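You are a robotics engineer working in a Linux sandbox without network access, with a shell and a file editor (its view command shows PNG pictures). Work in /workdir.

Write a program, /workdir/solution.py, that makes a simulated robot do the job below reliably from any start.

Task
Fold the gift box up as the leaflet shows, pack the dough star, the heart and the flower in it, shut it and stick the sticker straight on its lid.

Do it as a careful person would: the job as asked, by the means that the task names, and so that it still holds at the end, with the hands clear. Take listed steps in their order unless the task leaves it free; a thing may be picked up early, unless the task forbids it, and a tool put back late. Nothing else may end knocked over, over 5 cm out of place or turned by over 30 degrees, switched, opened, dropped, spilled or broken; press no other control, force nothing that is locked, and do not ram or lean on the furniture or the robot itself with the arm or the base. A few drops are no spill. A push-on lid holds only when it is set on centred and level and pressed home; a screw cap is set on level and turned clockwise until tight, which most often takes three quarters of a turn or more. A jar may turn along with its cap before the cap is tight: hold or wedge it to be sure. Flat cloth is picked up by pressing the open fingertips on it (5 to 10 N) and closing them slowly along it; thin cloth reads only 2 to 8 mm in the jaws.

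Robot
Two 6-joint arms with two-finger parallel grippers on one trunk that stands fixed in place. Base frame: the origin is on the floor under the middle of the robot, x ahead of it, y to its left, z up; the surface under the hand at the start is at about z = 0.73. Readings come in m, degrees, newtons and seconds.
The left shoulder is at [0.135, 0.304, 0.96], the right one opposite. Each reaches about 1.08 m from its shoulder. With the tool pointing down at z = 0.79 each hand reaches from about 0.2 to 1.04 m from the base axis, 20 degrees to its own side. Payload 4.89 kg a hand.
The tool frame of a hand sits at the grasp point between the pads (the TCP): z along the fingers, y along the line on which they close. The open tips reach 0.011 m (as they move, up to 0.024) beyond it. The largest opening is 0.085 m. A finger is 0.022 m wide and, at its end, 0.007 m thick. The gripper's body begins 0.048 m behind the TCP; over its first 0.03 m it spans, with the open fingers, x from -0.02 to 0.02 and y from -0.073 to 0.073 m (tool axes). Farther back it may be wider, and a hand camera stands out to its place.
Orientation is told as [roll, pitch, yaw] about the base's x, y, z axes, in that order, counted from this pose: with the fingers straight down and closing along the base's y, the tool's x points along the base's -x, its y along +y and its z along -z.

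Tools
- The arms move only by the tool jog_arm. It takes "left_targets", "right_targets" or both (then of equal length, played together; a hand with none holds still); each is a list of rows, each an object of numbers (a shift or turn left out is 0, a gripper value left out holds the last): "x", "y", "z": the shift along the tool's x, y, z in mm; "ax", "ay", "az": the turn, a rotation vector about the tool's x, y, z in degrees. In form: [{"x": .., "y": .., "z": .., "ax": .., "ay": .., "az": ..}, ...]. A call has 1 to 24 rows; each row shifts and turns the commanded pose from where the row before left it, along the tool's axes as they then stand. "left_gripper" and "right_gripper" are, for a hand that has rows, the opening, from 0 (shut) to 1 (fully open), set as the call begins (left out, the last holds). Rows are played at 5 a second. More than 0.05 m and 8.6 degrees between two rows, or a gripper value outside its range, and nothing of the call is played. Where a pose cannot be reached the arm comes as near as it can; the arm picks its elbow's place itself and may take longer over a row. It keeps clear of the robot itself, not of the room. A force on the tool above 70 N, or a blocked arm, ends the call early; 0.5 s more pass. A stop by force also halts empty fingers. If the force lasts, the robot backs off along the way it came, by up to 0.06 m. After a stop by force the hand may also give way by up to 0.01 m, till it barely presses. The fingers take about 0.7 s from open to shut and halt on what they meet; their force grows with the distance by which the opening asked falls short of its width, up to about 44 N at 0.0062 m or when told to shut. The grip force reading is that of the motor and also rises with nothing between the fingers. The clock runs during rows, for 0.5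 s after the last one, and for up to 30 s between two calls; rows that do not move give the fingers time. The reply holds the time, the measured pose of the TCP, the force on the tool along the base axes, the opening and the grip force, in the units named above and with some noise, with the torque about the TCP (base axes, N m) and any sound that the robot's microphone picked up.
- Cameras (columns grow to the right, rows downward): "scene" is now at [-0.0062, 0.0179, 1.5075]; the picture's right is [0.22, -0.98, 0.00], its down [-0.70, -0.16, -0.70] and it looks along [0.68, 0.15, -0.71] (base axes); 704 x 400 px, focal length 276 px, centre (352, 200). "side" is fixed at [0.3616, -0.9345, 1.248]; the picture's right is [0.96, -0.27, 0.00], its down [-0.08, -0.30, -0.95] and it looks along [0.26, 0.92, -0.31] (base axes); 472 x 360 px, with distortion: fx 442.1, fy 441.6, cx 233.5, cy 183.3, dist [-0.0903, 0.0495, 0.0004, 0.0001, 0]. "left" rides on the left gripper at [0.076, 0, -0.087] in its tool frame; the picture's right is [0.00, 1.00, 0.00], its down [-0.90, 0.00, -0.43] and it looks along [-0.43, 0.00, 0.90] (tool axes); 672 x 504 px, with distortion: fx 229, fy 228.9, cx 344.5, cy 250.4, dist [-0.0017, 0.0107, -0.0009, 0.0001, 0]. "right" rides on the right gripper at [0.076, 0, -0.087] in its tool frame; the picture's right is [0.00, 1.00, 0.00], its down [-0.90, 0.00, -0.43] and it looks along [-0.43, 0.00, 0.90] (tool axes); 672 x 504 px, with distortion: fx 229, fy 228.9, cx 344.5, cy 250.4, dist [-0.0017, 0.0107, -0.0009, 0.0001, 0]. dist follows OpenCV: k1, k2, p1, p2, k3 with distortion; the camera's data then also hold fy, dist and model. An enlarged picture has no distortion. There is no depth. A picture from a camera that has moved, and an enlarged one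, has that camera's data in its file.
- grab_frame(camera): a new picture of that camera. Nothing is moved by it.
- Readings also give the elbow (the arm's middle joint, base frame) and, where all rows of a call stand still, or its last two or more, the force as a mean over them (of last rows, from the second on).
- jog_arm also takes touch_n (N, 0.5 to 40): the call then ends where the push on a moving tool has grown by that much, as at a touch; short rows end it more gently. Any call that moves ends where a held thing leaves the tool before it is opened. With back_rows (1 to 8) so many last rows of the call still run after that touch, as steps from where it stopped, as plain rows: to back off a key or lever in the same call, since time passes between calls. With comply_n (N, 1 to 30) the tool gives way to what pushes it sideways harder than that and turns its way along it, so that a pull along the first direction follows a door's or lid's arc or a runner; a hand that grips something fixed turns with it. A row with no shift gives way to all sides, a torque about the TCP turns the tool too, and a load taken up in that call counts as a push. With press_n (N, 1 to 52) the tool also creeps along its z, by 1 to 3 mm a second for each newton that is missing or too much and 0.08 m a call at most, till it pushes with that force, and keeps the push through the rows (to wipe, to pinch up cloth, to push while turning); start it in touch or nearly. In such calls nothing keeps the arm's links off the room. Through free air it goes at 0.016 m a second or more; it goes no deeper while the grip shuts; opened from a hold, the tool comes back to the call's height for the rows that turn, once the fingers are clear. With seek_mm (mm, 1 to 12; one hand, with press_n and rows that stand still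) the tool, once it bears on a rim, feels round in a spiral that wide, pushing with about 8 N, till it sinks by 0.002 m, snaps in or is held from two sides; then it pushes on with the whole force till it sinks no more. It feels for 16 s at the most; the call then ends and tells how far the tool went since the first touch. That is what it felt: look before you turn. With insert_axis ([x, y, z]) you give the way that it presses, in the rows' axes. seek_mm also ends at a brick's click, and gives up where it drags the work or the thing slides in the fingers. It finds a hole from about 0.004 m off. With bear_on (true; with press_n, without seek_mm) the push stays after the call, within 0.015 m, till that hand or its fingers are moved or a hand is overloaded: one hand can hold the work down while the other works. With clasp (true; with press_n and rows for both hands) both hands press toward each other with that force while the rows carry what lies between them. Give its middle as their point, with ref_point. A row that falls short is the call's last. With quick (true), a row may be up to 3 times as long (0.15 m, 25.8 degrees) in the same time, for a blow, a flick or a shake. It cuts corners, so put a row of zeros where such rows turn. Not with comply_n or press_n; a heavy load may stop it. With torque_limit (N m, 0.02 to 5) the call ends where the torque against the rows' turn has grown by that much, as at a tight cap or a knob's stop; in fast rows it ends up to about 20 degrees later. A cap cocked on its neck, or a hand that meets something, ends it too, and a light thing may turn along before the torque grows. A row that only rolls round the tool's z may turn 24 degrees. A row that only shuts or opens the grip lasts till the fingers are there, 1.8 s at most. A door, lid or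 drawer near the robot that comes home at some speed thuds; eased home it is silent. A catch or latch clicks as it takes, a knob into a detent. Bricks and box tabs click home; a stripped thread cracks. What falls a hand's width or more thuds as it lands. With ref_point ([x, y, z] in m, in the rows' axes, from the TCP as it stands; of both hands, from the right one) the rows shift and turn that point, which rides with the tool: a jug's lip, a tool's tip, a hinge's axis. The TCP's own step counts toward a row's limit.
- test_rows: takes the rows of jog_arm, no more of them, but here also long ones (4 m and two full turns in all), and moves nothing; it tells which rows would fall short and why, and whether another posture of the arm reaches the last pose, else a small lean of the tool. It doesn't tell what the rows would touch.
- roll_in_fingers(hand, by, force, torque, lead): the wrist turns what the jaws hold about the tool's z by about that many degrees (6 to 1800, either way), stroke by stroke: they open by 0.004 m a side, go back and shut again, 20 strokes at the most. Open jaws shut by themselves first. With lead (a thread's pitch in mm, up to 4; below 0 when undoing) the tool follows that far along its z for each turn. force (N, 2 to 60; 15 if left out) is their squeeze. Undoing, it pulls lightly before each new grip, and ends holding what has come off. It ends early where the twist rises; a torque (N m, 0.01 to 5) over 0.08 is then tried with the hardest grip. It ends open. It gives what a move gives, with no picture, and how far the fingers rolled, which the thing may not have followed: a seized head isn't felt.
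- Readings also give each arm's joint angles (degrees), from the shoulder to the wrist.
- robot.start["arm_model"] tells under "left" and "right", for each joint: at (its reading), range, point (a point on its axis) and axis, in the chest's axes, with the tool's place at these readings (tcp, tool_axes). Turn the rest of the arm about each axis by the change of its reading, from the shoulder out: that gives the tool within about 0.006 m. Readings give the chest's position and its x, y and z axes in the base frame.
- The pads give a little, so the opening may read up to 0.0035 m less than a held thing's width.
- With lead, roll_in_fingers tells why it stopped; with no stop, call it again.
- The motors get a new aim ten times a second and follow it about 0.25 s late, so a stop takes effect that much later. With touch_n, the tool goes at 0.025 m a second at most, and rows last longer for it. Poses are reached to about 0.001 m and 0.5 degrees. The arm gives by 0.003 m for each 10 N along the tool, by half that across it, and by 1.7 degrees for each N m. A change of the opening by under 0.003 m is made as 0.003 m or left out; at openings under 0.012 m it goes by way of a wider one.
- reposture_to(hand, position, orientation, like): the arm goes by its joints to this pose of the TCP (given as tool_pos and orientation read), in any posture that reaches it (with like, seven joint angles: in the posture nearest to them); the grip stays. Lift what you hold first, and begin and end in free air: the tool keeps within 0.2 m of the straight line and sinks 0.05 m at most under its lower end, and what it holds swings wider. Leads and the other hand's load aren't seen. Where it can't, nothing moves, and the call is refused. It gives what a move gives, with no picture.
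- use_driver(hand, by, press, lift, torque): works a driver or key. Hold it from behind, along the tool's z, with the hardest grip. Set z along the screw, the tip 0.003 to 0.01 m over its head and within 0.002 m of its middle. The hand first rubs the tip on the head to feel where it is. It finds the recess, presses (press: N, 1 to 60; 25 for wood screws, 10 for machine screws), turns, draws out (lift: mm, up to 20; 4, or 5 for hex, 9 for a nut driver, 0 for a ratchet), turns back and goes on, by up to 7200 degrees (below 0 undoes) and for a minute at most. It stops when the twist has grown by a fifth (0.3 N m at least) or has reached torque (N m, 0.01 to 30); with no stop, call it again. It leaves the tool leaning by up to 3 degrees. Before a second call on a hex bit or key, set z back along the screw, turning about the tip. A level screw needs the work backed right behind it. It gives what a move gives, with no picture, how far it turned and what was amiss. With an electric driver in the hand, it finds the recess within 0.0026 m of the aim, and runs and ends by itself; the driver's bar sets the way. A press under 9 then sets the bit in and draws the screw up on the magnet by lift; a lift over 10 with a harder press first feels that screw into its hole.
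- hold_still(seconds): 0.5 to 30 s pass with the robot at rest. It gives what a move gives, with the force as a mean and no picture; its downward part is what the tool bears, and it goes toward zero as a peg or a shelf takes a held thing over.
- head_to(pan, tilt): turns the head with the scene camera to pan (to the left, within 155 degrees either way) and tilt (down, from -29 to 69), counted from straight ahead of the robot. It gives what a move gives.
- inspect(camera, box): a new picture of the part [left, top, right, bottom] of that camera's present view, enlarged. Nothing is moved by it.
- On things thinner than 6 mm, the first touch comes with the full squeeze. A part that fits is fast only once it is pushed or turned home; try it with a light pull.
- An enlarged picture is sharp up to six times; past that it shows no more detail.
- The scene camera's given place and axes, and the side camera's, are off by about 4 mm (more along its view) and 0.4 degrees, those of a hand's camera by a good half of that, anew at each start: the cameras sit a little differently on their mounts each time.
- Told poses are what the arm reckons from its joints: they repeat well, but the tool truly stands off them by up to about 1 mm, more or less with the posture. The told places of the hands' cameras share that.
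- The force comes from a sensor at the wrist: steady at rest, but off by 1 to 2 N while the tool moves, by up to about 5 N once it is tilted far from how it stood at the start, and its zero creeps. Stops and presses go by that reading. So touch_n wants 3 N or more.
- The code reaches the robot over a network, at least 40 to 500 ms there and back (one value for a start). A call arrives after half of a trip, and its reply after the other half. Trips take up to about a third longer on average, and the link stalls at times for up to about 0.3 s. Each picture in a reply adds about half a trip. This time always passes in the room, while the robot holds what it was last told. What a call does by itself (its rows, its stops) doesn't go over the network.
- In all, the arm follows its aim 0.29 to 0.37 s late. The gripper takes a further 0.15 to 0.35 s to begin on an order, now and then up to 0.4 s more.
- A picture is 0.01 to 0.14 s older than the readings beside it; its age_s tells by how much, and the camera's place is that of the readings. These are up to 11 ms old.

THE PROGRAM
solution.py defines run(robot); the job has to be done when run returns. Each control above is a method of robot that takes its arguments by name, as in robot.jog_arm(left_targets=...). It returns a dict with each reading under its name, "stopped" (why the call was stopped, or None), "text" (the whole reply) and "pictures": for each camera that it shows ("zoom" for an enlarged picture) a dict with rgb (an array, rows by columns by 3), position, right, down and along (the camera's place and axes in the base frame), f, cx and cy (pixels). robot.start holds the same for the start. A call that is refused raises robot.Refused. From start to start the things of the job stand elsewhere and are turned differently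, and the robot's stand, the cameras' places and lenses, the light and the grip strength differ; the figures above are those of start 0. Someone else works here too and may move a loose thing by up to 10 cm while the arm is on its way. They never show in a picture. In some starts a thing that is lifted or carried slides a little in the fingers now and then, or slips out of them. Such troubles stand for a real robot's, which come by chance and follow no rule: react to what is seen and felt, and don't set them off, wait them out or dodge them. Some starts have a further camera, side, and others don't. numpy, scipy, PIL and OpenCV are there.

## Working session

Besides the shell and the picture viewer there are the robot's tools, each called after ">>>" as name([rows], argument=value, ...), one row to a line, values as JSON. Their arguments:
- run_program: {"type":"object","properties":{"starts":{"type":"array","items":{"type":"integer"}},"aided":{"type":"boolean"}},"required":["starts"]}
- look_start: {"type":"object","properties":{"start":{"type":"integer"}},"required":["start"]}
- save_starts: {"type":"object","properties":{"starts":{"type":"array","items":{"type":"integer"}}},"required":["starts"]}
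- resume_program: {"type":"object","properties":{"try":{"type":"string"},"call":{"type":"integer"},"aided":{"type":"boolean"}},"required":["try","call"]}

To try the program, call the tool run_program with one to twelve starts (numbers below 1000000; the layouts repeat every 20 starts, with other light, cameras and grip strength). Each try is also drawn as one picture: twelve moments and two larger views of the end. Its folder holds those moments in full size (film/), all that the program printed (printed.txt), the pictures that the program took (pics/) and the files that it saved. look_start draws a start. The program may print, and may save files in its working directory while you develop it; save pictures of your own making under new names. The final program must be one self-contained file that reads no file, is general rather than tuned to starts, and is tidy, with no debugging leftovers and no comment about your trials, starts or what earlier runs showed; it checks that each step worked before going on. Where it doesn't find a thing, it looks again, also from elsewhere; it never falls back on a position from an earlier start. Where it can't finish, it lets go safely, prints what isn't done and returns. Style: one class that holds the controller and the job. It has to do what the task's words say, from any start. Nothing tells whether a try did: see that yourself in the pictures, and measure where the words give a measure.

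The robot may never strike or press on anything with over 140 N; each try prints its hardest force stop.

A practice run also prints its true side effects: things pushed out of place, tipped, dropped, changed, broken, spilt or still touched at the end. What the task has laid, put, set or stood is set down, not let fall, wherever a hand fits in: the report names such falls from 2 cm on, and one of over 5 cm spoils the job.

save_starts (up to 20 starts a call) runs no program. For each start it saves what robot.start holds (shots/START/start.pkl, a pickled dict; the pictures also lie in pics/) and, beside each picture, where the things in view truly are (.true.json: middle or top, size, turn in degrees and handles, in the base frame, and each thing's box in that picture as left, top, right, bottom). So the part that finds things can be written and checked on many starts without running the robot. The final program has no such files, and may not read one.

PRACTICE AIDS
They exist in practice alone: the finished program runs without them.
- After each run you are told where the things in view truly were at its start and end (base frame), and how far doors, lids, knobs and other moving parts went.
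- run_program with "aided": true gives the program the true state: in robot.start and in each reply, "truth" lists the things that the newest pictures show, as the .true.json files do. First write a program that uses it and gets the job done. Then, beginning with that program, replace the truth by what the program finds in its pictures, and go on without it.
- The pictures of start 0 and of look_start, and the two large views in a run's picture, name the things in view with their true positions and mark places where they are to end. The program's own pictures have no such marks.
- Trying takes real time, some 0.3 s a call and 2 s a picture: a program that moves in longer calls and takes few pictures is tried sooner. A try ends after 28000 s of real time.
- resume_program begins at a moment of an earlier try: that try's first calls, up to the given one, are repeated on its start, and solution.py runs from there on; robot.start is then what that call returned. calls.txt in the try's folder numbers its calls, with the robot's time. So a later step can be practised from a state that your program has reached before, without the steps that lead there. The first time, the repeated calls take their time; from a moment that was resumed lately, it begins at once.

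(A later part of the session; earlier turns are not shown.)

```bash
cd /workdir; cat my/p1.py my/p2.py
```

```text
"""Fold a gift box from its flat blank, pack three dough shapes, shut it and stick the sticker on.

Lengths are in millimetres and angles in degrees. A pose is a pair (point, rotation matrix).
The box frame sits under the middle of the box's base: x to the right, y toward the lid, z up.
"""
import re
from collections import namedtuple
from contextlib import suppress
from functools import partial
from itertools import product

import cv2
import numpy as np
from scipy.spatial.transform import Rotation

HANDS = ('left', 'right')
SIDE = {'left': -1, 'right': 1}
OTHER = {'left': 'right', 'right': 'left'}

FULL_OPENING = 85.0
TIP = 24.0                      # the shut fingertips reach this far beyond the TCP
FINGERTIP = np.array([(x, y * width, z) for x in (-11, 11) for y in (-1, 1) for width, z in ((7, 0), (12.5, -6))])
HAND_HULL = np.array([(x, side * width, z) for side in (-1, 1) for x, width, z in (
    (-12, 40, 0), (12, 40, 0), (-20, 73, -75), (20, 73, -75), (95, 25, -100), (-55, 25, -120), (-65, 65, -300), (65, 65, -300))])
ORIGIN = np.zeros(3), np.eye(3)
STRAIGHT_DOWN = np.diag([-1.0, 1, -1])
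ARM_BASE = {'left': (60, 420), 'right': (60, -420)}
ARM_REACH = 890                 # from the arm's base axis, with the tool pointing down

TABLE_HEIGHT = 730.0            # roughly; it is felt before the work begins
FEEDER_HEIGHT = 75.0
CARD = 3.0
HALF_DEPTH = 56.5               # from the base's middle to the front and the back crease
LID_HINGE = (57.5, 56.5)        # y and z, once the back wall stands
LID_LENGTH = 109.5
BLANK_TAIL = 214.5              # from the back crease to the end of the tuck
EDGE_GAP = 76                   # base's middle behind the table's edge: the front wall overhangs
LEAST_EAR = 80
BLANK_MIDDLE = (0, 55, 0)
PRESS_SPOTS = np.array([(side * x, y, 0) for side in (-1, 1) for x, y in (
    (55, -84), (55, 0), (115, -30), (115, 30), (175, -25), (175, 25), (55, 84), (45, 140), (45, 195), (35, 245))])
FINGER_ROOM = [[(-215, -20), (215, -20), (215, 20), (-215, 20)]]
HAND_ROOM = [[(0, -110), (230, -110), (230, 115), (0, 115)], [(0, -25), (300, -25), (300, 25), (0, 25)]]

# Each panel: parent, anticlockwise outline that starts and ends on its crease, indices of its cut edges.
PANELS = {
    'base': (None, [(-88, -56.5), (88, -56.5), (88, 56.5), (-88, 56.5)], ()),
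    'front': ('base', [(-85, -56.5), (-85, -111.5), (85, -111.5), (85, -56.5)], (1,)),
    'back': ('base', [(85, 56.5), (85, 111.5), (-85, 111.5), (-85, 56.5)], ()),
    'lid': ('back', [(77.5, 111.5), (77.5, 221), (-77.5, 221), (-77.5, 111.5)], ()),
    'tuck': ('lid', [(72.5, 221), (72.5, 248), (69.5, 259), (61.5, 268), (50.5, 271), (-50.5, 271), (-61.5, 268),
                     (-69.5, 259), (-72.5, 248), (-72.5, 221)], range(9)),
    'right front ear': ('front', [(85, -110), (112, -107), (137.5, -93.5), (137.5, -63), (134, -59.5), (85, -59.5)],
                        range(5)),
    'right back ear': ('back', [(85, 59.5), (134, 59.5), (137.5, 63), (137.5, 93.5), (112, 107), (85, 110)], range(5)),
    'right wall': ('base', [(88, -57.5), (143, -57.5), (143, 57.5), (88, 57.5)], (0, 2)),
    'right rim': ('right wall', [(143, -55), (150, -55), (150, 55), (143, 55)], (0, 2)),
    'right lining': ('right rim', [(150, -54), (204, -51), (204, 51), (150, 54)], range(3)),
    'right wing': ('lid', [(77.5, 114), (95, 122), (106, 133), (116.5, 148), (123.5, 162), (123.5, 200), (77.5, 216)],
                   range(6)),
}
PANELS.update({name.replace('right', 'left'): (parent.replace('right', 'left'), [(-x, y) for x, y in outline[::-1]], cuts)
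               for name, (parent, outline, cuts) in PANELS.items() if name.startswith('right')})
BLANK = [outline for _, outline, _ in PANELS.values()]

FEEDER = [(-60, -59), (60, -59), (60, 59), (-60, 59)]
STICKER = [(-42, -23), (42, -23), (42, 23), (-42, 23)]
STICKER_SPOT = (18, 2, 57)      # on the shut lid, as the leaflet shows it

DOUGH_HEIGHT = 18.0
CARRY_HEIGHT = 44.0
ROUND = np.radians(np.arange(0, 360, 6))
RAYS = np.column_stack([np.cos(ROUND), np.sin(ROUND)])
HALF_HEART = [(0, -25), (12, -15.5), (20.5, -6), (24.3, 4), (22.5, 11), (17.5, 15.5), (11, 16.5), (5, 14), (0, 9.3)]
# Each shape: its outline, its redness and blueness, the turn after which it looks the same, and how it is gripped (along
# x, round a point on y, at an opening that holds it gently); then the spot in the box where it is set down.
Shape = namedtuple('Shape', 'outline tint period grip_y opening spot')
SHAPES = {
    'star': Shape(-RAYS[::6, ::-1] * np.tile([[28.4], [15.8]], (5, 1)), (0.47, -1.5), 72, -5.5, 49, (-14, 19)),
    'heart': Shape(np.array(HALF_HEART + [(-x, y) for x, y in HALF_HEART[-2:0:-1]]), (1.25, 0.3), 360, 0, 47, (-6, -23)),
    'flower': Shape(RAYS * (20.3 + 5.7 * np.abs(np.sin(3 * ROUND[:, None])) ** 0.8), (-1.28, 0.46), 60, 0, 44.5, (19, 21)),
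}


def vector(*values):
    return np.array(values, float)


def cos_sin(degrees):
    return np.cos(np.radians(degrees)), np.sin(np.radians(degrees))


def turned(axis, degrees):
    """Rotation matrix about 'x', 'y', 'z' or a vector."""
    axis = np.eye(3)['xyz'.index(axis)] if isinstance(axis, str) else axis / np.linalg.norm(axis)
    return Rotation.from_rotvec(axis * np.radians(degrees)).as_matrix()


def wrapped(degrees):
    return (degrees + 180) % 360 - 180


def heading(rotation):
    return np.degrees(np.arctan2(rotation[1, 0], rotation[0, 0]))


def outof(frame, points):
    """Points given in a frame, expressed in that frame's parent."""
    return np.asarray(points, float) @ frame[1].T + frame[0]


def into(frame, points):
    return (np.asarray(points, float) - frame[0]) @ frame[1]


def compose(frame, pose):
    return outof(frame, pose[0]), frame[1] @ pose[1]


def relative(frame, pose):
    return into(frame, pose[0]), frame[1].T @ pose[1]


def flat(outline, z=0.0):
    return np.column_stack([outline, np.full(len(outline), z)])


def unit(direction):
    return direction / np.linalg.norm(direction)


def tool(right=0.0, back=0.0, closing=(-1, 0, 0)):
    """Tool orientation in the box frame, with the hand leaning by so many degrees toward +x and toward +y."""
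    along = -unit(vector(np.tan(np.radians(right)), np.tan(np.radians(back)), 1))
    across = unit(vector(*closing) - along * (along @ closing))
    return np.column_stack([np.cross(across, along), across, along])


def crosswise(hand, outward, back=0.0):
    """Tool orientation with the fingers closing along y and the hand's camera on the outer side."""
    return tool(SIDE[hand] * outward, back, (0, -SIDE[hand], 0))


def raised(pose, height):
    return pose[0] + (0, 0, height), pose[1]


def backed(pose, distance):
    return pose[0] - pose[1][:, 2] * distance, pose[1]


def twist(start, end):
    return Rotation.from_matrix(start[1].T @ end[1]).as_rotvec()


def between(start, end, share):
    return start[0] + share * (end[0] - start[0]), start[1] @ Rotation.from_rotvec(share * twist(start, end)).as_matrix()


def row_between(start, end):
    shift = into(backed(start, TIP), backed(end, TIP)[0])
    return dict(zip(('x', 'y', 'z', 'ax', 'ay', 'az'), map(float, [*shift, *np.degrees(twist(start, end))])))


def square(size):
    return np.ones((size, size), 'u1')


def layers(outline, height):
    """An upright body as a stack of its outlines."""
    return [flat(outline, z) for z in np.arange(0, height + 1, 6)]


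class GiftBoxJob:
    """The controller of the two arms, and the job that it does with them."""

    def __init__(self, robot):
        self.robot = robot
        self.reading = robot.start
        self.aim = {hand: self.pose(hand) for hand in HANDS}
        self.holder = None
        self.frames = {}
        self.table_colour = {}
        self.scene_correction = ORIGIN
        self.box = {**dict.fromkeys([*PANELS, 'y', 'pitch', 'roll', 'rock'], 0.0), 'x': 700.0, 'z': TABLE_HEIGHT, 'yaw': -90.0}
        self.edge = None
        self.low_things = self.tall_things = None
        self.packed = {}

    # ------------------------------------------------------------------ moving the hands

    def call(self, control, **arguments):
        reply = getattr(self.robot, control)(**arguments)
        if 'left_tool_pos' in reply:
            self.reading = reply
        return reply

    def pose(self, hand):
        """The measured pose of the place that the fingertips have when they are shut."""
        rotation = Rotation.from_euler('xyz', self.reading[hand + '_orientation'], degrees=True).as_matrix() * (-1, 1, -1)
        return backed((1000 * np.array(self.reading[hand + '_tool_pos']), rotation), -TIP)

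    def lifting_force(self, hand):
        return self.reading[hand + '_ft_force'][2]

    def opening(self, hand):
        return 1000 * self.reading[hand + '_opening']

    @property
    def frame(self):
        return self.frame_of(self.box)

    def at(self, x, y, z, rotation):
        return compose(self.frame, (vector(x, y, z), rotation))

    def touching(self, point, normal, rotation, gap=CARD / 2):
        """The pose in which the shut fingertips bear on a face of the box through that point."""
        normal = vector(*normal)
        return self.at(*(point + normal * (gap - (FINGERTIP @ rotation.T @ normal).min())), rotation)

    def tracks(self, paths, step):
        """The paths cut into rows, so that both hands pass their poses together."""
        tracks = {hand: [self.aim[hand]] for hand in paths}
        for leg in range(max(map(len, paths.values()))):
            ends = {hand: (tracks[hand][-1], path[min(leg, len(path) - 1)]) for hand, path in paths.items()}
            count = max(max(np.linalg.norm(end[0] - start[0]) / step, np.degrees(np.linalg.norm(twist(start, end))) / 8)
                        for start, end in ends.values())
            count = max(1, int(np.ceil(count - 1e-3)))
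            for hand, (start, end) in ends.items():
                tracks[hand] += [between(start, end, (k + 1) / count) for k in range(count)]
        return tracks

    def move(self, paths, openings=None, step=45, wait=0, **options):
        """Lead one hand or both through their poses. Returns the text of the replies."""
        paths = {hand: [*path, *path[-1:] * wait] for hand, path in paths.items()}
        grips = {hand + '_gripper': opening / FULL_OPENING for hand, opening in (openings or {}).items()}
        text = ''
        while all(paths.values()):
            tracks = self.tracks(paths, step)
            rows = {hand + '_targets': list(map(row_between, track[:24], track[1:])) for hand, track in tracks.items()}
            reply = self.call('jog_arm', **rows, **grips, **options)
            text += reply['text']
            played = 24
            for hand, track in tracks.items():
                self.aim[hand] = self.pose(hand) if reply['stopped'] or 'short by' in reply['text'] else track[:25][-1]
            if reply['stopped']:
                if 'left the tool' in reply['stopped']:
                    played = int(re.search(r'\d+|$', reply['stopped']).group() or 1) - 1
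                elif 'touch_n' in options:
                    break
                else:
                    raise RuntimeError(f"a hand was stopped ({reply['stopped']})")
            paths = {hand: track[played + 1:] for hand, track in tracks.items()}
        return text

    def go(self, hand, *poses, opening=None, **options):
        return self.move({hand: poses}, None if opening is None else {hand: opening}, **options)

    def grip(self, hand, opening):
        self.go(hand, self.aim[hand], opening=opening, wait=4)

    def bear_down(self, hand, force):
        """Press straight down, and keep pressing while the other hand works."""
        down = [float(v) for v in -self.aim[hand][1][2]]
        self.call('jog_arm', **{hand + '_targets': [{'x': 0.0}] * 8}, press_n=force, bear_on=True, insert_axis=down)
        self.aim[hand] = self.pose(hand)

    def arrive(self, hand, *poses, **options):
        """Go to a pose in free air, and count the next moves from where the hand really comes to rest."""
        self.go(hand, *poses, wait=2, **options)
        self.aim[hand] = self.pose(hand)

    def lift_off(self, hand):
        self.arrive(hand, raised(self.pose(hand), 30))

    def reachable(self, hand, *poses):
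        rows = list(map(row_between, [self.aim[hand], *poses], poses))
        text = self.call('test_rows', **{hand + '_targets': rows})['text']
        return 'short by' not in text and "robot's body" not in text

    def beside(self, hand):
        """Where a hand waits next to the box, out of the head camera's view of it."""
        return self.at(SIDE[hand] * 260, -40, 190, tool(SIDE[hand] * 10))

    def stand_aside(self):
        """Take both hands out of the head camera's view of the table."""
        aside = {hand: (vector(480, -SIDE[hand] * 580, self.box['z'] + 300), STRAIGHT_DOWN) for hand in HANDS}
        self.move({hand: [raised(self.aim[hand], max(0, self.box['z'] + 170 - self.aim[hand][0][2])), aside[hand]]
                   for hand in HANDS}, dict.fromkeys(HANDS, 0), wait=1)
        self.aim = {hand: self.pose(hand) for hand in HANDS}

    def let_go(self):
        """Open both hands where they are, draw them back along the fingers and take them aside."""
        self.holder = None
        self.aim = {hand: self.pose(hand) for hand in HANDS}
        self.move({hand: [self.aim[hand]] for hand in HANDS},
                  {hand: min(self.opening(hand) + 15, FULL_OPENING) for hand in HANDS}, wait=4)
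        self.move({hand: [backed(self.aim[hand], 90)] for hand in HANDS}, step=15)
        self.stand_aside()
```

```bash
cd /workdir; cat my/p3.py my/p3b.py
```

```text
    # ------------------------------------------------------------------ pictures

    def view(self, camera, picture):
        """A picture with its camera's pose; the scene camera's pose is corrected by the calibration."""
        pose = 1000 * np.array(picture['position']), np.array([picture[k] for k in ('right', 'down', 'along')]).T
        if camera == 'scene':
            pose = compose(self.scene_correction, pose)
        return dict(picture, camera=camera, pose=pose)

    def grab(self, camera):
        view = self.frames[camera] = self.view(camera, self.call('grab_frame', camera=camera)['pictures'][camera])
        if camera not in self.table_colour:
            self.learn_table_colour(view)
        return view

    def learn_table_colour(self, view):
        """Each camera has its own cast, so colours are told relative to the light, plain top of the table."""
        around = np.mgrid[-80:171:10, -480:481:10].reshape(2, -1).T + (self.box['x'], view['pose'][0][1])
        colours = self.sample(view, view['rgb'], flat(around, self.box['z'])[None])[0]
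        logs = np.log(colours[colours.any(axis=1)] + 4.0)
        logs = logs[logs[:, 1] > np.percentile(logs[:, 1], 90) - 0.5]
        pinkness = logs @ (1, -2, 1)
        self.table_colour[view['camera']] = np.median(logs[pinkness < np.percentile(pinkness, 25) + 0.15], axis=0)

    def zoom(self, camera, points, margin):
        """An enlarged picture of the part of the camera's last frame that shows these points."""
        frame = self.frames[camera]
        pixels = self.project(frame, points)
        margin *= frame['f'] / into(frame['pose'], points)[:, 2].min()
        size = np.array(frame['rgb'].shape[1::-1])
        low = np.clip(pixels.min(axis=0) - margin, 0, size - 40)
        high = np.clip(pixels.max(axis=0) + margin, low + 40, size)
        box = [int(v) for v in (*low, *high)]
        return self.view(camera, self.call('inspect', camera=camera, box=box)['pictures']['zoom'])

    def views(self):
        """Pictures of the table to search: first the head camera's, then the hand cameras' from above."""
        self.stand_aside()
        yield self.grab('scene')
        for hand in HANDS:
            self.stand_aside()
            self.arrive(hand, (vector(self.box['x'] + 60, -SIDE[hand] * 260, self.box['z'] + 300), STRAIGHT_DOWN))
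            yield self.grab(hand)

    @staticmethod
    def project(view, points):
        seen = into(view['pose'], points)
        depth = np.maximum(seen[..., 2], 10)
        x, y = seen[..., 0] / depth, seen[..., 1] / depth
        if view.get('dist') is not None:
            k1, k2, p1, p2, k3 = view['dist']
            r2 = np.minimum(x * x + y * y, 4)
            gain = 1 + r2 * (k1 + r2 * (k2 + r2 * k3))
            x, y = x * gain + 2 * p1 * x * y + p2 * (r2 + 2 * x * x), y * gain + 2 * p2 * x * y + p1 * (r2 + 2 * y * y)
        return np.stack([view['cx'] + view['f'] * x, view['cy'] + view.get('fy', view['f']) * y], axis=-1)

    def sample(self, view, image, points):
        return cv2.remap(image, self.project(view, points).astype('f4'), None, cv2.INTER_LINEAR)

    def plan_view(self, view, image, frame, reach, cell):
        """The image laid onto the plane z = 0 of a frame: columns along x, rows along y, the origin in the middle."""
        steps = np.arange(-int(reach / cell), int(reach / cell) + 1) * cell
        x, y = np.meshgrid(steps, steps)
        return self.sample(view, image, outof(frame, np.stack([x, y, 0 * x], axis=-1)))

    def tints(self, view):
        """Redness, blueness and lightness of each pixel, as logarithms relative to the table top."""
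        logs = np.log(cv2.GaussianBlur(view['rgb'].astype('f4'), (0, 0), 0.6) + 4)
        red, green, blue = cv2.split(logs - self.table_colour[view['camera']].astype('f4'))
        return red - green, blue - green, green

    def card_and_table(self, view):
        """How much each pixel looks like the pink card (0 to 1), and which pixels show the bare table."""
        red, blue, light = self.tints(view)
        card = np.clip(np.minimum((red + 0.7 * blue - 0.08) / 0.25, (red - 0.04) / 0.16), 0, 1) * (light > -2)
        table = (np.hypot(red, blue) < 0.15) & (light > -0.9)
        return card.astype('f4'), table

    def darkness(self, view):
        """1 where a pixel is as black as the sticker's feeder."""
        red, blue, light = self.tints(view)
        return ((light < -0.9) & (red < 0.3)).astype('f4')

    def covered(self, view, corners):
        """The pixels that a convex body covers."""
        return cv2.fillConvexPoly(np.zeros(view['rgb'].shape[:2], 'u1'), cv2.convexHull(np.int32(self.project(view, corners))), 1)

    def robot_mask(self, view):
        """The pixels that a hand or a forearm may cover."""
        mask = np.zeros(view['rgb'].shape[:2], 'u1')
        for hand in HANDS:
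            pose = self.pose(hand)
            joints = np.array([backed(pose, 280)[0], 1000 * np.array(self.reading[hand + '_elbow'])])
            for points in (outof(pose, HAND_HULL), (joints[:, None] + 90 * np.vstack([np.eye(3), -np.eye(3)])).reshape(-1, 3)):
                if hand != view['camera'] and into(view['pose'], points)[:, 2].min() > 30:
                    mask |= self.covered(view, points)
        return mask

    def match(self, view, likeness, frame, faces, turns, reach, cell):
        """Where, within reach of a frame's origin, a body stands best on that frame's plane.

        Returns the quality (1 for a perfect silhouette) and the body's pose.
        """
        eye = into(frame, view['pose'][0])
        shadows = [[(eye + (face @ turned('z', turn).T - eye) * eye[2] / (eye[2] - face[:, 2:]))[:, :2] for face in faces]
                   for turn in turns]
        half = int(max(np.abs(np.vstack(shadow)).max() for shadow in shadows) / cell) + 10
        plan = self.plan_view(view, likeness, frame, reach + half * cell, cell)
        best = (-np.inf, None)
        for turn, shadow in zip(turns, shadows):
            fine = np.zeros((4 * (2 * half + 1),) * 2, 'f4')
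            for polygon in shadow:
                cv2.fillPoly(fine, [np.int32((polygon / cell + half) * 4 + 2)], 1)
            body = cv2.resize(fine, None, fx=0.25, fy=0.25, interpolation=cv2.INTER_AREA)
            kernel = (2 * body - cv2.dilate(body, square(15))) / body.sum()
            scores = cv2.matchTemplate(plan, kernel, cv2.TM_CCORR)
            _, quality, _, place = cv2.minMaxLoc(scores)
            if quality > best[0]:
                shift = (np.array(place) - (len(scores) - 1) / 2) * cell
                best = quality, compose(frame, (vector(*shift, 0), turned('z', turn)))
        return best

    def search(self, name, likeness_in, faces, turns, closer_look, least):
        """Search the table for a body; the likeliest places get a closer look, which has to reach the least quality."""
        table = outof(self.edge, flat([(x, y) for x in range(-800, 801, 200) for y in (0, 550)]))
        for view in self.views():
            likeness = likeness_in(view) * (self.covered(view, table) > self.robot_mask(view))
            found = [(0.0, None)]
            while len(found) < 6 and found[-1][0] < least + 0.06:
                quality, rough = self.match(view, likeness, self.frame, faces, turns, 700, 4)
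                if quality < 0.25:
                    break
                corners = outof(rough, np.vstack(faces))
                found.append(closer_look(self.zoom(view['camera'], corners, 40), rough))
                likeness *= 1 - self.covered(view, corners)
            quality, pose = max(found, key=lambda candidate: candidate[0])
            if quality > least:
                self.stand_aside()
                return pose
        raise RuntimeError(f'the {name} is not to be seen')

    # ------------------------------------------------------------------ seeing the box

    @staticmethod
    def frame_of(box):
        return (vector(box['x'], box['y'], box['z']),
                Rotation.from_euler('xyz', [box['pitch'], box['roll'], box['yaw']], degrees=True).as_matrix())

    @staticmethod
    def panel_poses(box, frame):
        """The pose of each panel. 'rock' tips the base up round the back crease, when the lid's end lies flat."""
        poses = {}
        for name, (parent, outline, _) in PANELS.items():
            if name == 'base':
                start, end, angle = *flat(outline[2:], CARD / 2), box['rock']
            else:
                start, end, angle = *flat([outline[0], outline[-1]], CARD / 2), box[name]
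            fold = turned(end - start if name == 'base' else start - end, angle)
            poses[name] = compose(frame if name in ('base', 'back') else poses[parent], (start - fold @ start, fold))
        return poses

    def box_faces(self, box, frame):
        return [outof(pose, flat(PANELS[name][1], CARD)) for name, pose in self.panel_poses(box, frame).items()]

    def zoom_on_box(self, camera):
        return self.zoom(camera, np.vstack(self.box_faces(self.box, self.frame)), 35)

    def draw_box(self, view, box):
        """The card as the view should show it: 1 on its faces, 0 on its cut edges and beside it."""
        height, width = view['rgb'].shape[:2]
        image = np.zeros((2 * height, 2 * width), 'u1')
        eye = view['pose'][0]
        panels = []
        for name, pose in self.panel_poses(box, self.frame_of(box)).items():
            _, outline, cuts = PANELS[name]
            if not (name.endswith('ear') and box[name.split()[0] + ' rim'] > 45):
                near = CARD * (into(pose, eye)[2] > CARD / 2)
                faces = outof(pose, [flat(outline, near), flat(outline, CARD - near)])
                panels.append((np.linalg.norm(faces.mean(axis=(0, 1)) - eye), faces, cuts))
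        for distance, faces, cuts in sorted(panels, key=lambda panel: -panel[0]):
            near, far = np.int32(self.project(view, faces) * 32 + 8)
            cv2.line(image, (near[0] + far[0]) // 2, (near[-1] + far[-1]) // 2, 255,
                     max(1, int(2 * CARD * view['f'] / distance) - 1), shift=4)
            for i in cuts:
                cv2.fillConvexPoly(image, np.array([near[i], near[i + 1], far[i + 1], far[i]]), 0, shift=4)
            cv2.fillConvexPoly(image, near, 255, shift=4)
        return cv2.resize(image, (width, height), interpolation=cv2.INTER_AREA).astype('f4') / 255

    def fit_box(self, view, box, spreads, scans=None):
        """Fit the model of the box to a view.

        spreads names the values that may change, with their uncertainty; scans lists, for creases that may be
        far off, the range of angles to try. Returns the fitted values and the share of the model's outline that is seen.
        """
        box, prior = dict(box), dict(box)
        card, table = self.card_and_table(view)
        scale = view['f'] / np.linalg.norm(self.frame_of(box)[0] - view['pose'][0])
        brush = square(int(4 * scale) * 2 + 1)
        hidden = cv2.dilate(self.robot_mask(view), brush) & ~table & ((card < 0.5) | (self.tints(view)[2] < -1.2))
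        hidden = cv2.dilate(cv2.morphologyEx(hidden, cv2.MORPH_OPEN, brush), square(3))
        cut_edges = cv2.morphologyEx(card, cv2.MORPH_BLACKHAT, brush)
        evidence = cv2.GaussianBlur((2 * card - 1 - 3 * cut_edges) * (hidden == 0), (0, 0), scale)
        for blur, stride in ((5, 6), (5, 6), (2.5, 0), (2.5, 0), (1.2, 0), (1.2, 2), (0.8, 0)):
            if stride:
                for name, (low, high) in (scans or {}).items():
                    angles = np.arange(low, high + 1, stride)
                    scores = [np.vdot(self.draw_box(view, {**box, name: a}), evidence) for a in angles]
                    box[name] = prior[name] = float(angles[np.argmax(scores)])

            def soft(image):
                return cv2.GaussianBlur(image, (0, 0), blur * scale)

            drawn = self.draw_box(view, box)
            slopes = [soft((self.draw_box(view, {**box, name: box[name] + step})
                            - self.draw_box(view, {**box, name: box[name] - step})) * (hidden == 0)) / (2 * step)
                      for name in spreads for step in [blur * (0.6 if name in 'x y z' else 0.3)]]
            slopes.append(soft(cv2.morphologyEx(drawn, cv2.MORPH_GRADIENT, square(3)) * (hidden == 0)))
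            jacobian = np.array([slope.ravel() for slope in slopes]) * (0.2 * np.sqrt(blur) / scale)
            error = soft((card - drawn) * (hidden == 0)).ravel() * (0.2 * np.sqrt(blur) / scale)
            weights = 1 / np.array([*spreads.values(), 10.0]) ** 2
            offsets = np.array([prior[name] - box[name] for name in spreads] + [0])
            change = np.linalg.solve(jacobian @ jacobian.T + np.diag(weights), jacobian @ error + weights * offsets)
            for name, amount in zip(spreads, change):
                box[name] += amount
        drawn = self.draw_box(view, box)
        band = cv2.morphologyEx(np.uint8(drawn > 0.5), cv2.MORPH_GRADIENT, brush) > hidden
        inside, outside = band & (drawn > 0.9), band & (drawn < 0.1)
        return box, (card[inside].sum() / (inside.sum() + 100) - card[outside].sum() / (outside.sum() + 1))

    def rocks(self):
        """Whether only the back crease is bent, so that the blank may rest on either half."""
        return 8 < self.box['back'] + self.box['rock'] < 50

    def find_box(self, view, frame, turns, reach):
        """Search a view for the box as it is folded by now."""
        bend, best = self.box['back'] + self.box['rock'], 0.45
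        for rock in (0, bend) if self.rocks() else (0,):
            box = dict(self.box, back=bend - rock, rock=rock)
            quality, (place, rotation) = self.match(view, self.card_and_table(view)[0], frame,
                                                    self.box_faces(box, ORIGIN), turns, reach, 5)
            if quality > best:
                best, self.box = quality, dict(box, x=place[0], y=place[1], yaw=heading(rotation))
        return best > 0.45

    def search_box(self, frame, turns, reach):
        """Find the box with the hands out of the way; if only a hand's camera shows it, turn the head toward it."""
        for view in self.views():
            if self.find_box(view, frame, turns, reach):
                break
        else:
            raise RuntimeError('the box is not to be seen')
        if view['camera'] != 'scene':
            self.stand_aside()
            x, y, z = self.frame[0] - self.frames['scene']['pose'][0]
            self.call('head_to', pan=float(np.degrees(np.arctan2(y, x))), tilt=float(np.degrees(np.arctan2(-z, np.hypot(x, y)))))
            self.grab('scene')

    def look_at_box(self, creases=()):
        """Measure where the box stands and how far its loose creases are folded; the named ones may be at any angle."""
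        if min(self.box['left lining'], self.box['right lining']) > 45:
            loose = ['lid', 'tuck', 'left wing', 'right wing']
        else:
            loose = [name for name in ('front', 'back', 'left wall', 'right wall') if self.box[name] > 8]
        ranges = {name: (self.box[name] - 12, self.box[name] + 12) for name in loose}
        if self.rocks():
            ranges.update(rock=(0, 36), back=(-6, 36))
        ranges.update(dict.fromkeys(creases, (-30, 120)))
        spreads = {'x': 10, 'y': 10, 'yaw': 5, **dict.fromkeys(ranges, 5)}
        for attempt in range(3):
            view = self.zoom_on_box('scene')
            box, quality = self.fit_box(view, self.box, spreads, ranges)
            if quality > 0.5:
                self.box = box
                return view
            if attempt:
                self.let_go()
                self.search_box(self.frame, range(-60, 61, 4), 200)
            else:
                self.find_box(self.grab('scene'), self.frame, range(-60, 61, 4), 200)
        raise RuntimeError('the box is not to be seen')

    # ------------------------------------------------------------------ the table

    @property
    def table_top(self):
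        return vector(700, 0, self.box['z']), turned('z', -90)

    def survey(self):
        """Find the table's front edge, the blank, and how much room the other things leave."""
        self.search_box(self.table_top, range(0, 360, 4), 380)
        self.look_at_box()
        self.find_edge(self.frames['scene'])
        self.map_obstacles(self.frames['scene'])

    def find_edge(self, view):
        """The edge is the line along which the light table top ends toward the robot."""
        table_top = self.table_top
        _, blue, light = self.tints(view)
        table = self.plan_view(view, self.card_and_table(view)[1].astype('f4'), table_top, 500, 2)
        brightness = self.plan_view(view, np.exp(blue + light), table_top, 500, 2)
        step = np.maximum(np.roll(brightness, -2, axis=0) - np.roll(brightness, 2, axis=0), 0) * np.roll(table, -6, axis=0)
        columns, rows = np.arange(-250, 251), np.arange(30, 260)
        best = 0
        for slant in np.arange(-12, 12.1, 0.25):
            lines = np.int32(rows[:, None] + 0.5 + columns * np.tan(np.radians(slant)))
            scores = step[np.clip(lines, 3, 490), columns + 250].mean(axis=1)
            if scores.max() > best:
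                best = scores.max()
                self.edge = compose(table_top, (vector(0, 2 * (rows[scores.argmax()] - 250), 0), turned('z', slant)))
        if best < 0.1:
            raise RuntimeError("the table's edge is not to be seen")

    def map_obstacles(self, view):
        """Outline points, in the edge's frame, of all other things on the table and of the tall feeder."""
        things = ~self.card_and_table(view)[1] & (cv2.dilate(self.draw_box(view, self.box), square(5)) == 0)
        low = np.uint8(self.plan_view(view, things.astype('f4'), self.edge, 600, 4) > 0.5)
        dark = self.darkness(view)
        foot, top = (cv2.morphologyEx(np.uint8(self.plan_view(view, dark, raised(self.edge, z), 600, 4) > 0.5),
                                      cv2.MORPH_CLOSE, square(23)) for z in (0, FEEDER_HEIGHT))
        outlines = []
        for mask, size in ((low, 4), (foot & top, 13)):
            mask[:155] = 0
            mask &= cv2.dilate(cv2.morphologyEx(mask, cv2.MORPH_OPEN, square(size)), square(size | 1))
            contours = cv2.findContours(mask, cv2.RETR_EXTERNAL, cv2.CHAIN_APPROX_NONE)[0]
            outlines.append(4.0 * (np.vstack([[(150, 300)], *(contour[::2, 0] for contour in contours)]) - 150))
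        self.low_things, self.tall_things = outlines

    @staticmethod
    def crowding(zone, things, places, margin=35):
        """A cost for each place of the blank, which grows as things come near to a zone round it or into that zone."""
        mask = np.zeros((301, 301), 'u1')
        for polygon in zone:
            cv2.fillPoly(mask, [np.int32(np.subtract(polygon, BLANK_MIDDLE[:2]) / 4 + 150.5)], 1)
        room = 4 * (cv2.distanceTransform(1 - mask, cv2.DIST_L2, 5) - cv2.distanceTransform(mask, cv2.DIST_L2, 5))
        x, y = things[:, 0] - places[..., :1], things[:, 1] - places[..., 1:2]
        cos, sin = cos_sin(places[..., 2:])
        columns, rows = (np.clip(np.int32(values / 4 + 150.5), 0, 300) for values in (cos * x + sin * y, cos * y - sin * x))
        return np.maximum(1 - room[rows, columns].min(axis=-1) / margin, 0) ** 2
```

```bash
cd /workdir; cat my/p4.py my/p8.py my/dev.py my/s; ls runs | tail -20
```

```text
    # ------------------------------------------------------------------ bringing the blank to the table's edge

    @staticmethod
    def placed(points, places):
        """Points of the blank at places (x and y of its middle, and its turn) in the edge's frame."""
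        x, y = (np.asarray(points, float) - BLANK_MIDDLE).T[:2]
        cos, sin = cos_sin(places[..., 2:])
        return np.stack([places[..., :1] + cos * x - sin * y, places[..., 1:2] + sin * x + cos * y], axis=-1)

    def blank_place(self):
        return vector(*into(self.edge, outof(self.frame, BLANK_MIDDLE))[:2], wrapped(self.box['yaw'] - heading(self.edge[1])))

    def work_place(self):
        """The place along the edge that leaves the blank and the hands the most room."""
        now = self.blank_place()[0]
        places = np.array([(x, EDGE_GAP + BLANK_MIDDLE[1], 0) for x in now + np.arange(-300, 301, 5) if abs(x) < 200])
        costs = (self.crowding(BLANK + FINGER_ROOM, self.low_things, places) + 8 * self.crowding(HAND_ROOM, self.tall_things, places)
                 + np.abs(places[:, 0] - now) / 300 + np.maximum(np.abs(places[:, 0]) - 100, 0) / 150)
        return places[costs.argmin()]

    def route(self, goal):
        """Places on the way to the goal, bent round the other things and keeping the blank well on the table.

        Also tells whether the way is tight.
        """
        start = self.blank_place()
        share = np.linspace(0, 1, 21)[:, None]
        bulge = np.minimum(1, 4 * np.minimum(share, 1 - share))
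        turns = (0, 360 * np.sign(start[2])) if abs(start[2]) > 110 else (0,)
        shifts = np.arange(-100, 101, 20)
        routes = np.array([start + share * (goal + (0, 0, turn) - start) + bulge * (x, y, 0)
                           for turn in turns for x in shifts for y in shifts])
        near = self.low_things[np.linalg.norm(self.low_things - goal[:2], axis=1) < 420]
        crowding = self.crowding(BLANK, np.vstack([near, (0, 600)]), routes) + 8 * self.crowding(BLANK, self.tall_things, routes, 55)
        costs = crowding + np.maximum(85 - routes[..., 1], 0) / 10 + np.maximum(routes[..., 1] - 180, 0) / 40
        lengths = np.linalg.norm(np.diff(routes, axis=1) * (1, 1, 2), axis=2).sum(axis=1)
        best = (costs.sum(axis=1) + lengths / 40).argmin()
        return routes[best], crowding[best].max() > 0.5

    def press_tracks(self, stroke):
        """The best two spots of the blank to drag it by, as the tracks that they follow; None if no pair will do."""
        tracks = self.placed(PRESS_SPOTS, stroke).swapaxes(0, 1)
        room = np.linalg.norm(tracks[:, :, None] - self.tall_things, axis=-1).min(axis=(1, 2))
        usable = (tracks[..., 1].min(axis=1) > 25) & (room > 82)
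        within = {hand: [k for k in np.flatnonzero(usable) if np.linalg.norm(
            outof(self.edge, flat(tracks[k]))[:, :2] - ARM_BASE[hand], axis=1).max() < ARM_REACH] for hand in HANDS}
        best, pair = -np.inf, None
        for left in within['left']:
            for right in within['right']:
                span = tracks[right] - tracks[left]
                width, slant = np.linalg.norm(span[0]), np.degrees(np.abs(np.arctan2(span[:, 1], span[:, 0]))).max()
                off_middle = np.linalg.norm((PRESS_SPOTS[left] + PRESS_SPOTS[right]) / 2 - BLANK_MIDDLE)
                score = min(width, 300) - off_middle - slant - 6 * max(0, 105 - room[[left, right]].min())
                if width > 180 and slant < 55 and score > best:
                    best, pair = score, {'left': tracks[left], 'right': tracks[right]}
        return pair

    def drag(self, route, tight):
        """Slide the blank along the first part of the route under the fingertips of both hands."""
        route = route[0] + 1.25 * (route - route[0])       # the card lags behind the fingertips
        for most in (60, 32, 20)[int(tight):]:
            tracks = self.press_tracks(route[np.abs(route[:, 2] - route[0, 2]) <= most])
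            if tracks:
                break
        else:
            raise RuntimeError('the blank lies where the hands cannot drag it')
        span = tracks['right'] - tracks['left']
        slants = np.degrees(np.arctan2(span[:, 1], span[:, 0]))
        paths = {hand: [compose(self.edge, (vector(*point, 0), turned('z', slant) @ tool(SIDE[hand] * 10)))
                        for point, slant in zip(tracks[hand], slants)] for hand in HANDS}
        self.move({hand: [raised(path[0], 130), raised(path[0], 25)] for hand, path in paths.items()})
        self.go('left', raised(paths['left'][0], -15), touch_n=4)
        self.aim = {hand: self.pose(hand) for hand in HANDS}
        felt = outof(self.pose('left'), FINGERTIP)[:, 2].min() - CARD
        rise = felt - self.edge[0][2]
        self.move({hand: [raised(path[0], rise)] for hand, path in paths.items()}, step=7, wait=1)
        far = np.linalg.norm(tracks['left'][-1] - tracks['left'][0]) + np.linalg.norm(tracks['right'][-1] - tracks['right'][0])
        every = 1 if far > 200 else 2 if far > 80 else 5
        self.move({hand: [raised(pose, rise) for pose in path[::-every][::-1]] for hand, path in paths.items()}, step=15, wait=1)
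        if abs(rise) > 1.5:
            self.box['z'] = felt

    def place_blank(self):
        for _ in range(14):
            self.survey()
            goal = self.work_place()
            if (np.abs(self.blank_place() - goal) < (8, 5, 2.5)).all():
                return
            self.drag(*self.route(goal))
        raise RuntimeError("the blank would not come to the table's edge")

    def keep_at_edge(self):
        """Bring the blank back to the table's edge if it has been moved."""
        place, rotation = relative(self.edge, self.frame)
        if abs(place[1] - EDGE_GAP) > 10 or abs(heading(rotation)) > 6:
            self.place_blank()

    def calibrate(self):
        """Correct the head camera's pose by two opposite views of the blank from the left hand's camera."""
        self.grab('right')      # while it has a wide view of the table, to learn its colours
        for _ in range(3):
            before = self.frame
            seen = []
            for turn in (-90, 90):
                self.go('left', self.at(*BLANK_MIDDLE[:2], 270, tool()) if turn > 0 else self.aim['left'],
                        self.at(*BLANK_MIDDLE[:2], 270, turned('z', turn) @ tool()), wait=2)
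                self.grab('left')
                seen.append(self.fit_box(self.zoom_on_box('left'), self.box, {'x': 20, 'y': 20, 'z': 5, 'yaw': 3}))
            self.go('left', self.beside('left'))
            view = self.look_at_box()
            if min(quality for _, quality in seen) > 0.4 and np.linalg.norm(self.frame[0] - before[0]) < 2:
                break
        else:
            raise RuntimeError('the hand camera does not show the blank where the head camera does')
        apparent, _ = self.fit_box(view, self.box, {'x': 10, 'y': 10, 'z': 6, 'yaw': 2, 'pitch': 0.3, 'roll': 0.3})
        self.box['yaw'] += np.mean([wrapped(box['yaw'] - self.box['yaw']) for box, _ in seen]) * 0.75
        middle = np.mean([outof(self.frame_of(box), BLANK_MIDDLE) for box, _ in seen], axis=0)
        self.box['x'], self.box['y'], _ = middle - self.frame[1] @ BLANK_MIDDLE
        place, rotation = self.frame_of(apparent)
        correction = compose(self.frame, (-place @ rotation, rotation.T))
        self.scene_correction = compose(correction, self.scene_correction)
        self.find_edge(self.view('scene', self.frames['scene']))

    # ------------------------------------------------------------------ the job

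    def until(self, done, action, attempts=4):
        """Carry out an action and check its result, again if need be."""
        for attempt in range(attempts):
            try:
                action(attempt)
            except (RuntimeError, self.robot.Refused) as trouble:
                print(f'Letting go to look again: {trouble}.')
                self.let_go()
            if done():
                return
        raise RuntimeError(f'{attempts} attempts did not do it')

    def steps(self):
        """What there is to do, in the leaflet's order."""
        def fold(action, creases, *hand):
            return partial(self.until, partial(self.folded, creases), partial(action, *hand))

        steps = [("bring the blank to the table's edge", self.place_blank),
                 ('calibrate the head camera', self.calibrate),
                 ('start the back crease', fold(self.start_back_crease, {'back': 12})),
                 ('fold the front wall', fold(self.fold_front, {'front': 66})),
                 ('raise the back wall', fold(self.raise_back, {'back': 45})),
                 ('fold the back wall', fold(self.fold_back, {'back': 85, 'left back ear': -40, 'right back ear': -40}))]
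        for hand in HANDS[::-1]:
            ears = {f'{hand} {end} ear': LEAST_EAR for end in ('front', 'back')}
            steps.append((f'fold the {hand} ears', fold(self.fold_ears, ears, hand)))
        for hand in HANDS:
            steps.append((f'start the {hand} crease', fold(self.start_side_crease, {f'{hand} wall': 12}, hand)))
            if hand == 'left':
                steps.append(('set the back wall upright', fold(self.straighten_back, {'back': 83})))
            steps.append((f'fold the {hand} side', fold(self.fold_side, {f'{hand} wall': 84}, hand)))
        steps.append(('fold the tuck', fold(self.fold_tuck, {'tuck': 50})))
        for hand in HANDS[::-1]:
            steps.append((f'fold the {hand} wing', fold(self.fold_wing, {f'{hand} wing': 75}, hand)))
        for name in SHAPES:
            steps.append((f'pack the {name}', partial(self.until, partial(self.is_packed, name), partial(self.pack, name), 6)))
        return steps + [('shut the box', partial(self.until, self.is_shut, self.shut)),
                        ('stick the sticker on', partial(self.until, self.is_stuck, self.stick))]

    def run(self):
        steps = self.steps()
        try:
            while steps:
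                steps[0][1]()
                steps.pop(0)
            self.stand_aside()
            print('The box is folded, packed, shut and labelled.')
        except (RuntimeError, self.robot.Refused) as trouble:
            print(f"Stopped: {trouble}. Not done: {', '.join(what for what, _ in steps) or 'nothing'}.")
            with suppress(RuntimeError, self.robot.Refused):
                self.let_go()


def run(robot):
    GiftBoxJob(robot).run()


# ======================= DEV HARNESS
import pickle, base64, time, traceback
np.set_printoptions(precision=1,suppress=True,linewidth=200)
def print(*a): open('log.txt','a').write(' '.join(map(str,a))+'\n')
NM={'front wall':'front','back wall':'back','lid':'lid','tuck flap':'tuck'}
for h in HANDS: NM.update({f'{h} front ear':f'{h} front ear',f'{h} back ear':f'{h} back ear',f'{h} outer wall':f'{h} wall',f'{h} wall top':f'{h} rim',f'{h} inner wall':f'{h} lining',f'{h} lid wing':f'{h} wing'})
AB={v:(v if ' ' not in v else v[0].upper()+(v.split()[1][0]+'e' if 'ear' in v else v.split()[1][:3])) for v in NM.values()}
def f1(v): return '('+','.join(f'{x:.1f}' for x in v)+')'
class Dev(GiftBoxJob):
    def __init__(s,robot):
        s.T={}; s.fresh=set(); s.calls=0; s.np=0; s.tag=''; s.verbose=False; s.fmax=0; s.last={}
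        super().__init__(robot)
    def call(s,control,**k):
        r=super().call(control,**k); s.calls+=1
        t=r.get('truth')
        if t:
            t=t.get('things',t) if isinstance(t,dict) else t
            s.fresh={e['name'] for e in t}; s.T.update({e['name']:e for e in t})
        if control=='jog_arm':
            who=sys._getframe(1)
            while who.f_code.co_name in('move','go','grip','call','lift_off','arrive'): who=who.f_back
            x=[l for l in r['text'].split('\n') if ('short' in l or 'heard' in l or 'stopped' in l) and 'force on the tool changed' not in l]
            F=max(np.linalg.norm(r[h+'_ft_force']) for h in HANDS)
            if x or s.verbose or F>42:
                print(f'   #{s.calls} {who.f_code.co_name}:{who.f_lineno}',s.hands([h for h in HANDS if h+'_targets' in k]),*[l[:150] for l in x],s.angles() if s.verbose else '')
        if control=='test_rows' and (s.verbose or 'short' in r['text']): print('  test',r['text'][:300].replace('\n',' '))
        if control in('inspect','grab_frame'):
            s.np+=1; pic=list(r['pictures'].values())[0]
            pickle.dump((pic,dict(s.T),s.state()|dict(reading={a:b for a,b in s.reading.items() if a not in('pictures','truth')}),k['camera']),open(f'p{s.np:03d}_{s.tag}.pkl','wb'))
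        return r
    def hands(s,hs):
        return ' '.join(f"{h[0].upper()}{f1(into(s.frame,s.pose(h)[0]))} F{f1(np.array(s.reading[h+'_ft_force'])@s.frame[1])} o{s.opening(h):.1f}" for h in hs)
    def true(s):
        b={v:s.T['gift box '+k]['now'] for k,v in NM.items() if 'gift box '+k in s.T}
        return b
    def angles(s):
        t=s.true(); o=' '.join(f'{AB[k]}={v:.0f}' for k,v in t.items() if abs(v-s.last.get(k,0))>2.5)
        s.last.update({k:v for k,v in t.items() if abs(v-s.last.get(k,0))>2.5}); return o
    def err(s):
        e=s.T.get('gift box')
        return 'err'+f1([*into(s.frame,1000*np.array(e['centre']))[:2],wrapped(e['yaw']-s.box['yaw'])]) if e else ''
    def fit_box(s,*a,**k):
        b,s.q=super().fit_box(*a,**k); return b,s.q
    def look_at_box(s,creases=(),*a,**k):
        old=s.frame; v=super().look_at_box(creases,*a,**k); t=s.true()
        print(f"  look q{s.q:.2f} mv{f1([*into(old,s.frame[0])[:2],wrapped(s.box['yaw']-heading(old[1]))])}",s.err(),' '.join(f"{AB.get(n,n)} {s.box[n]:.0f}/{t.get(n,np.nan):.0f}" for n in creases or ()),'|',s.angles())
        return v
    def tp(s,n):
        e=s.T.get('dough star' if n=='star' else n)
        return f"{n}{f1(into(s.frame,1000*np.array(e['centre'])))}y{wrapped(e['yaw']-s.box['yaw']):.0f}t{e.get('tilt',0):.0f}" if e else ''
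    def match_shape(s,v,n,*a):
        q,p=super().match_shape(v,n,*a)
        if q>0.4: print(f"  {v['camera']} {n} q{q:.2f} {f1(into(s.frame,p[0]))}y{heading(s.frame[1].T@p[1]):.0f} true",s.tp(n))
        return q,p
    def match_sticker(s,v,near,*a):
        q,p=super().match_sticker(v,near,*a); e=s.T.get('sticker',{})
        print(f"  {v['camera']} sticker q{q:.2f} {f1(into(s.frame,p[0]))}y{heading(s.frame[1].T@p[1]):.1f} rel{f1(into(near,p[0])[:2])} true",s.tp('sticker'),e.get('foot_top_z'))
        return q,p
    def is_shut(s):
        r=super().is_shut(); print(f"  shut? {r} lid {s.box['lid']:.1f} q{s.q:.2f} true",s.true().get('lid')); return r
    def choose_grip(s,*a):
        r=super().choose_grip(*a); print('  grip',r); return r
    def squeeze(s,h):
        print('  force',s.reading[h+'_gripper_force'],f'o{s.opening(h):.1f}'); return super().squeeze(h)
    def state(s): return {k:v for k,v in s.__dict__.items() if k not in('robot','reading','T','fresh','verbose','frames') and not callable(v)}|dict(frames={c:{**v,'rgb':np.zeros(v['rgb'].shape[:2]+(0,))} for c,v in s.frames.items()})
import sys,zlib
def run(robot):
    j=Dev(robot); first=0
    if STATE:
        j.__dict__.update(pickle.loads(zlib.decompress(base64.b64decode(STATE)))); first=j.index
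    for i,(name,step) in enumerate(j.steps()):
        if i<first: continue
        j.index=i; j.tag=''.join(w[:4] for w in name.split() if w not in('the','fold','to'))[:12]; pickle.dump(j.state(),open(f'state{i}.pkl','wb'))
        if i>=LAST: break
        j.verbose=i in VERBOSE
        print(f"[{i}] {name} #{j.calls} t={j.reading['t']:.0f}",j.err())
        try: step()
        except (RuntimeError,robot.Refused) as e:
            print('FAILED',e); break
        except Exception:
            print(traceback.format_exc()); break
    print(f"end #{j.calls} t={j.reading['t']:.0f}",j.err())
#!/usr/bin/env python3
# s [run]: notable lines of the logs
import sys,glob,re,os
os.chdir('/workdir/runs'); n=int(sys.argv[1]) if len(sys.argv)>1 else int(sorted(os.listdir('.'))[-1][:3])
for d in sorted(glob.glob(f'{n:03d}_*'),key=lambda d:int(d.split('start')[1])):
    print('==',d); step=''; looks=0; seen=set()
    if not os.path.exists(d+'/log.txt'): print(open(d+'/printed.txt').read()[-900:]); continue
    for l in open(d+'/log.txt'):
        l=l.rstrip()
        if l.startswith('['): step=l.split(']')[0]+']'; looks=0; continue
        m=re.search(r'look q(\S+) mv\((\S+),(\S+),(\S+)\) (?:err\((\S+),(\S+),(\S+)\))?',l); show=False
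        if m:
            q,x,y,t,a,b,c=[float(v or 0) for v in m.groups()]
            show=step not in('[0]','[1]') and (q<0.58 or max(abs(x),abs(y))>8 or abs(t)>4 or max(abs(a),abs(b))>4.5 or abs(c)>1.5)
            show|=any(abs(float(e)-float(t))>9 and 30<float(t)<120 for e,t in re.findall(r' (-?\d+)/(-?\d+)',l))
            if step in('[2]','[3]','[4]','[5]','[6]','[8]','[9]','[10]','[12]','[13]'):
                looks+=1; show|=looks>1
        elif l.startswith('   #'):
            F=max([abs(float(v)) for f in re.findall(r'F\(([^)]*)\)',l) for v in f.split(',')])
            show=F>52 or 'short' in l or ('stopped' in l and 'left the tool' not in l) or 'thud' in l
        elif re.match(r'  (scene|left|right) ',l):
            q=float(re.search(r' q(\S+)',l).group(1)); show='sticker' in l and (0.45<q<0.56 or 'scene' in l and 0.45<q<0.64) or ('sticker' not in l and 0.55<q<0.72 and 'scene heart' not in l)
        elif l.startswith('  test'): show=step+'t' not in seen; seen.add(step+'t')
        else: show=not l.startswith(('  grip','  force','  shut? True'))
        if show: print(step,l.strip()[:170])
058_start19
058_start2
059_start17
060_start12
061_start12
061_start15
061_start23
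061_start27
061_start37
061_start38
062_start27
063_start27
064_start12
065_start15
066_start20
066_start23
066_start27
066_start29
066_start32
066_start37
```

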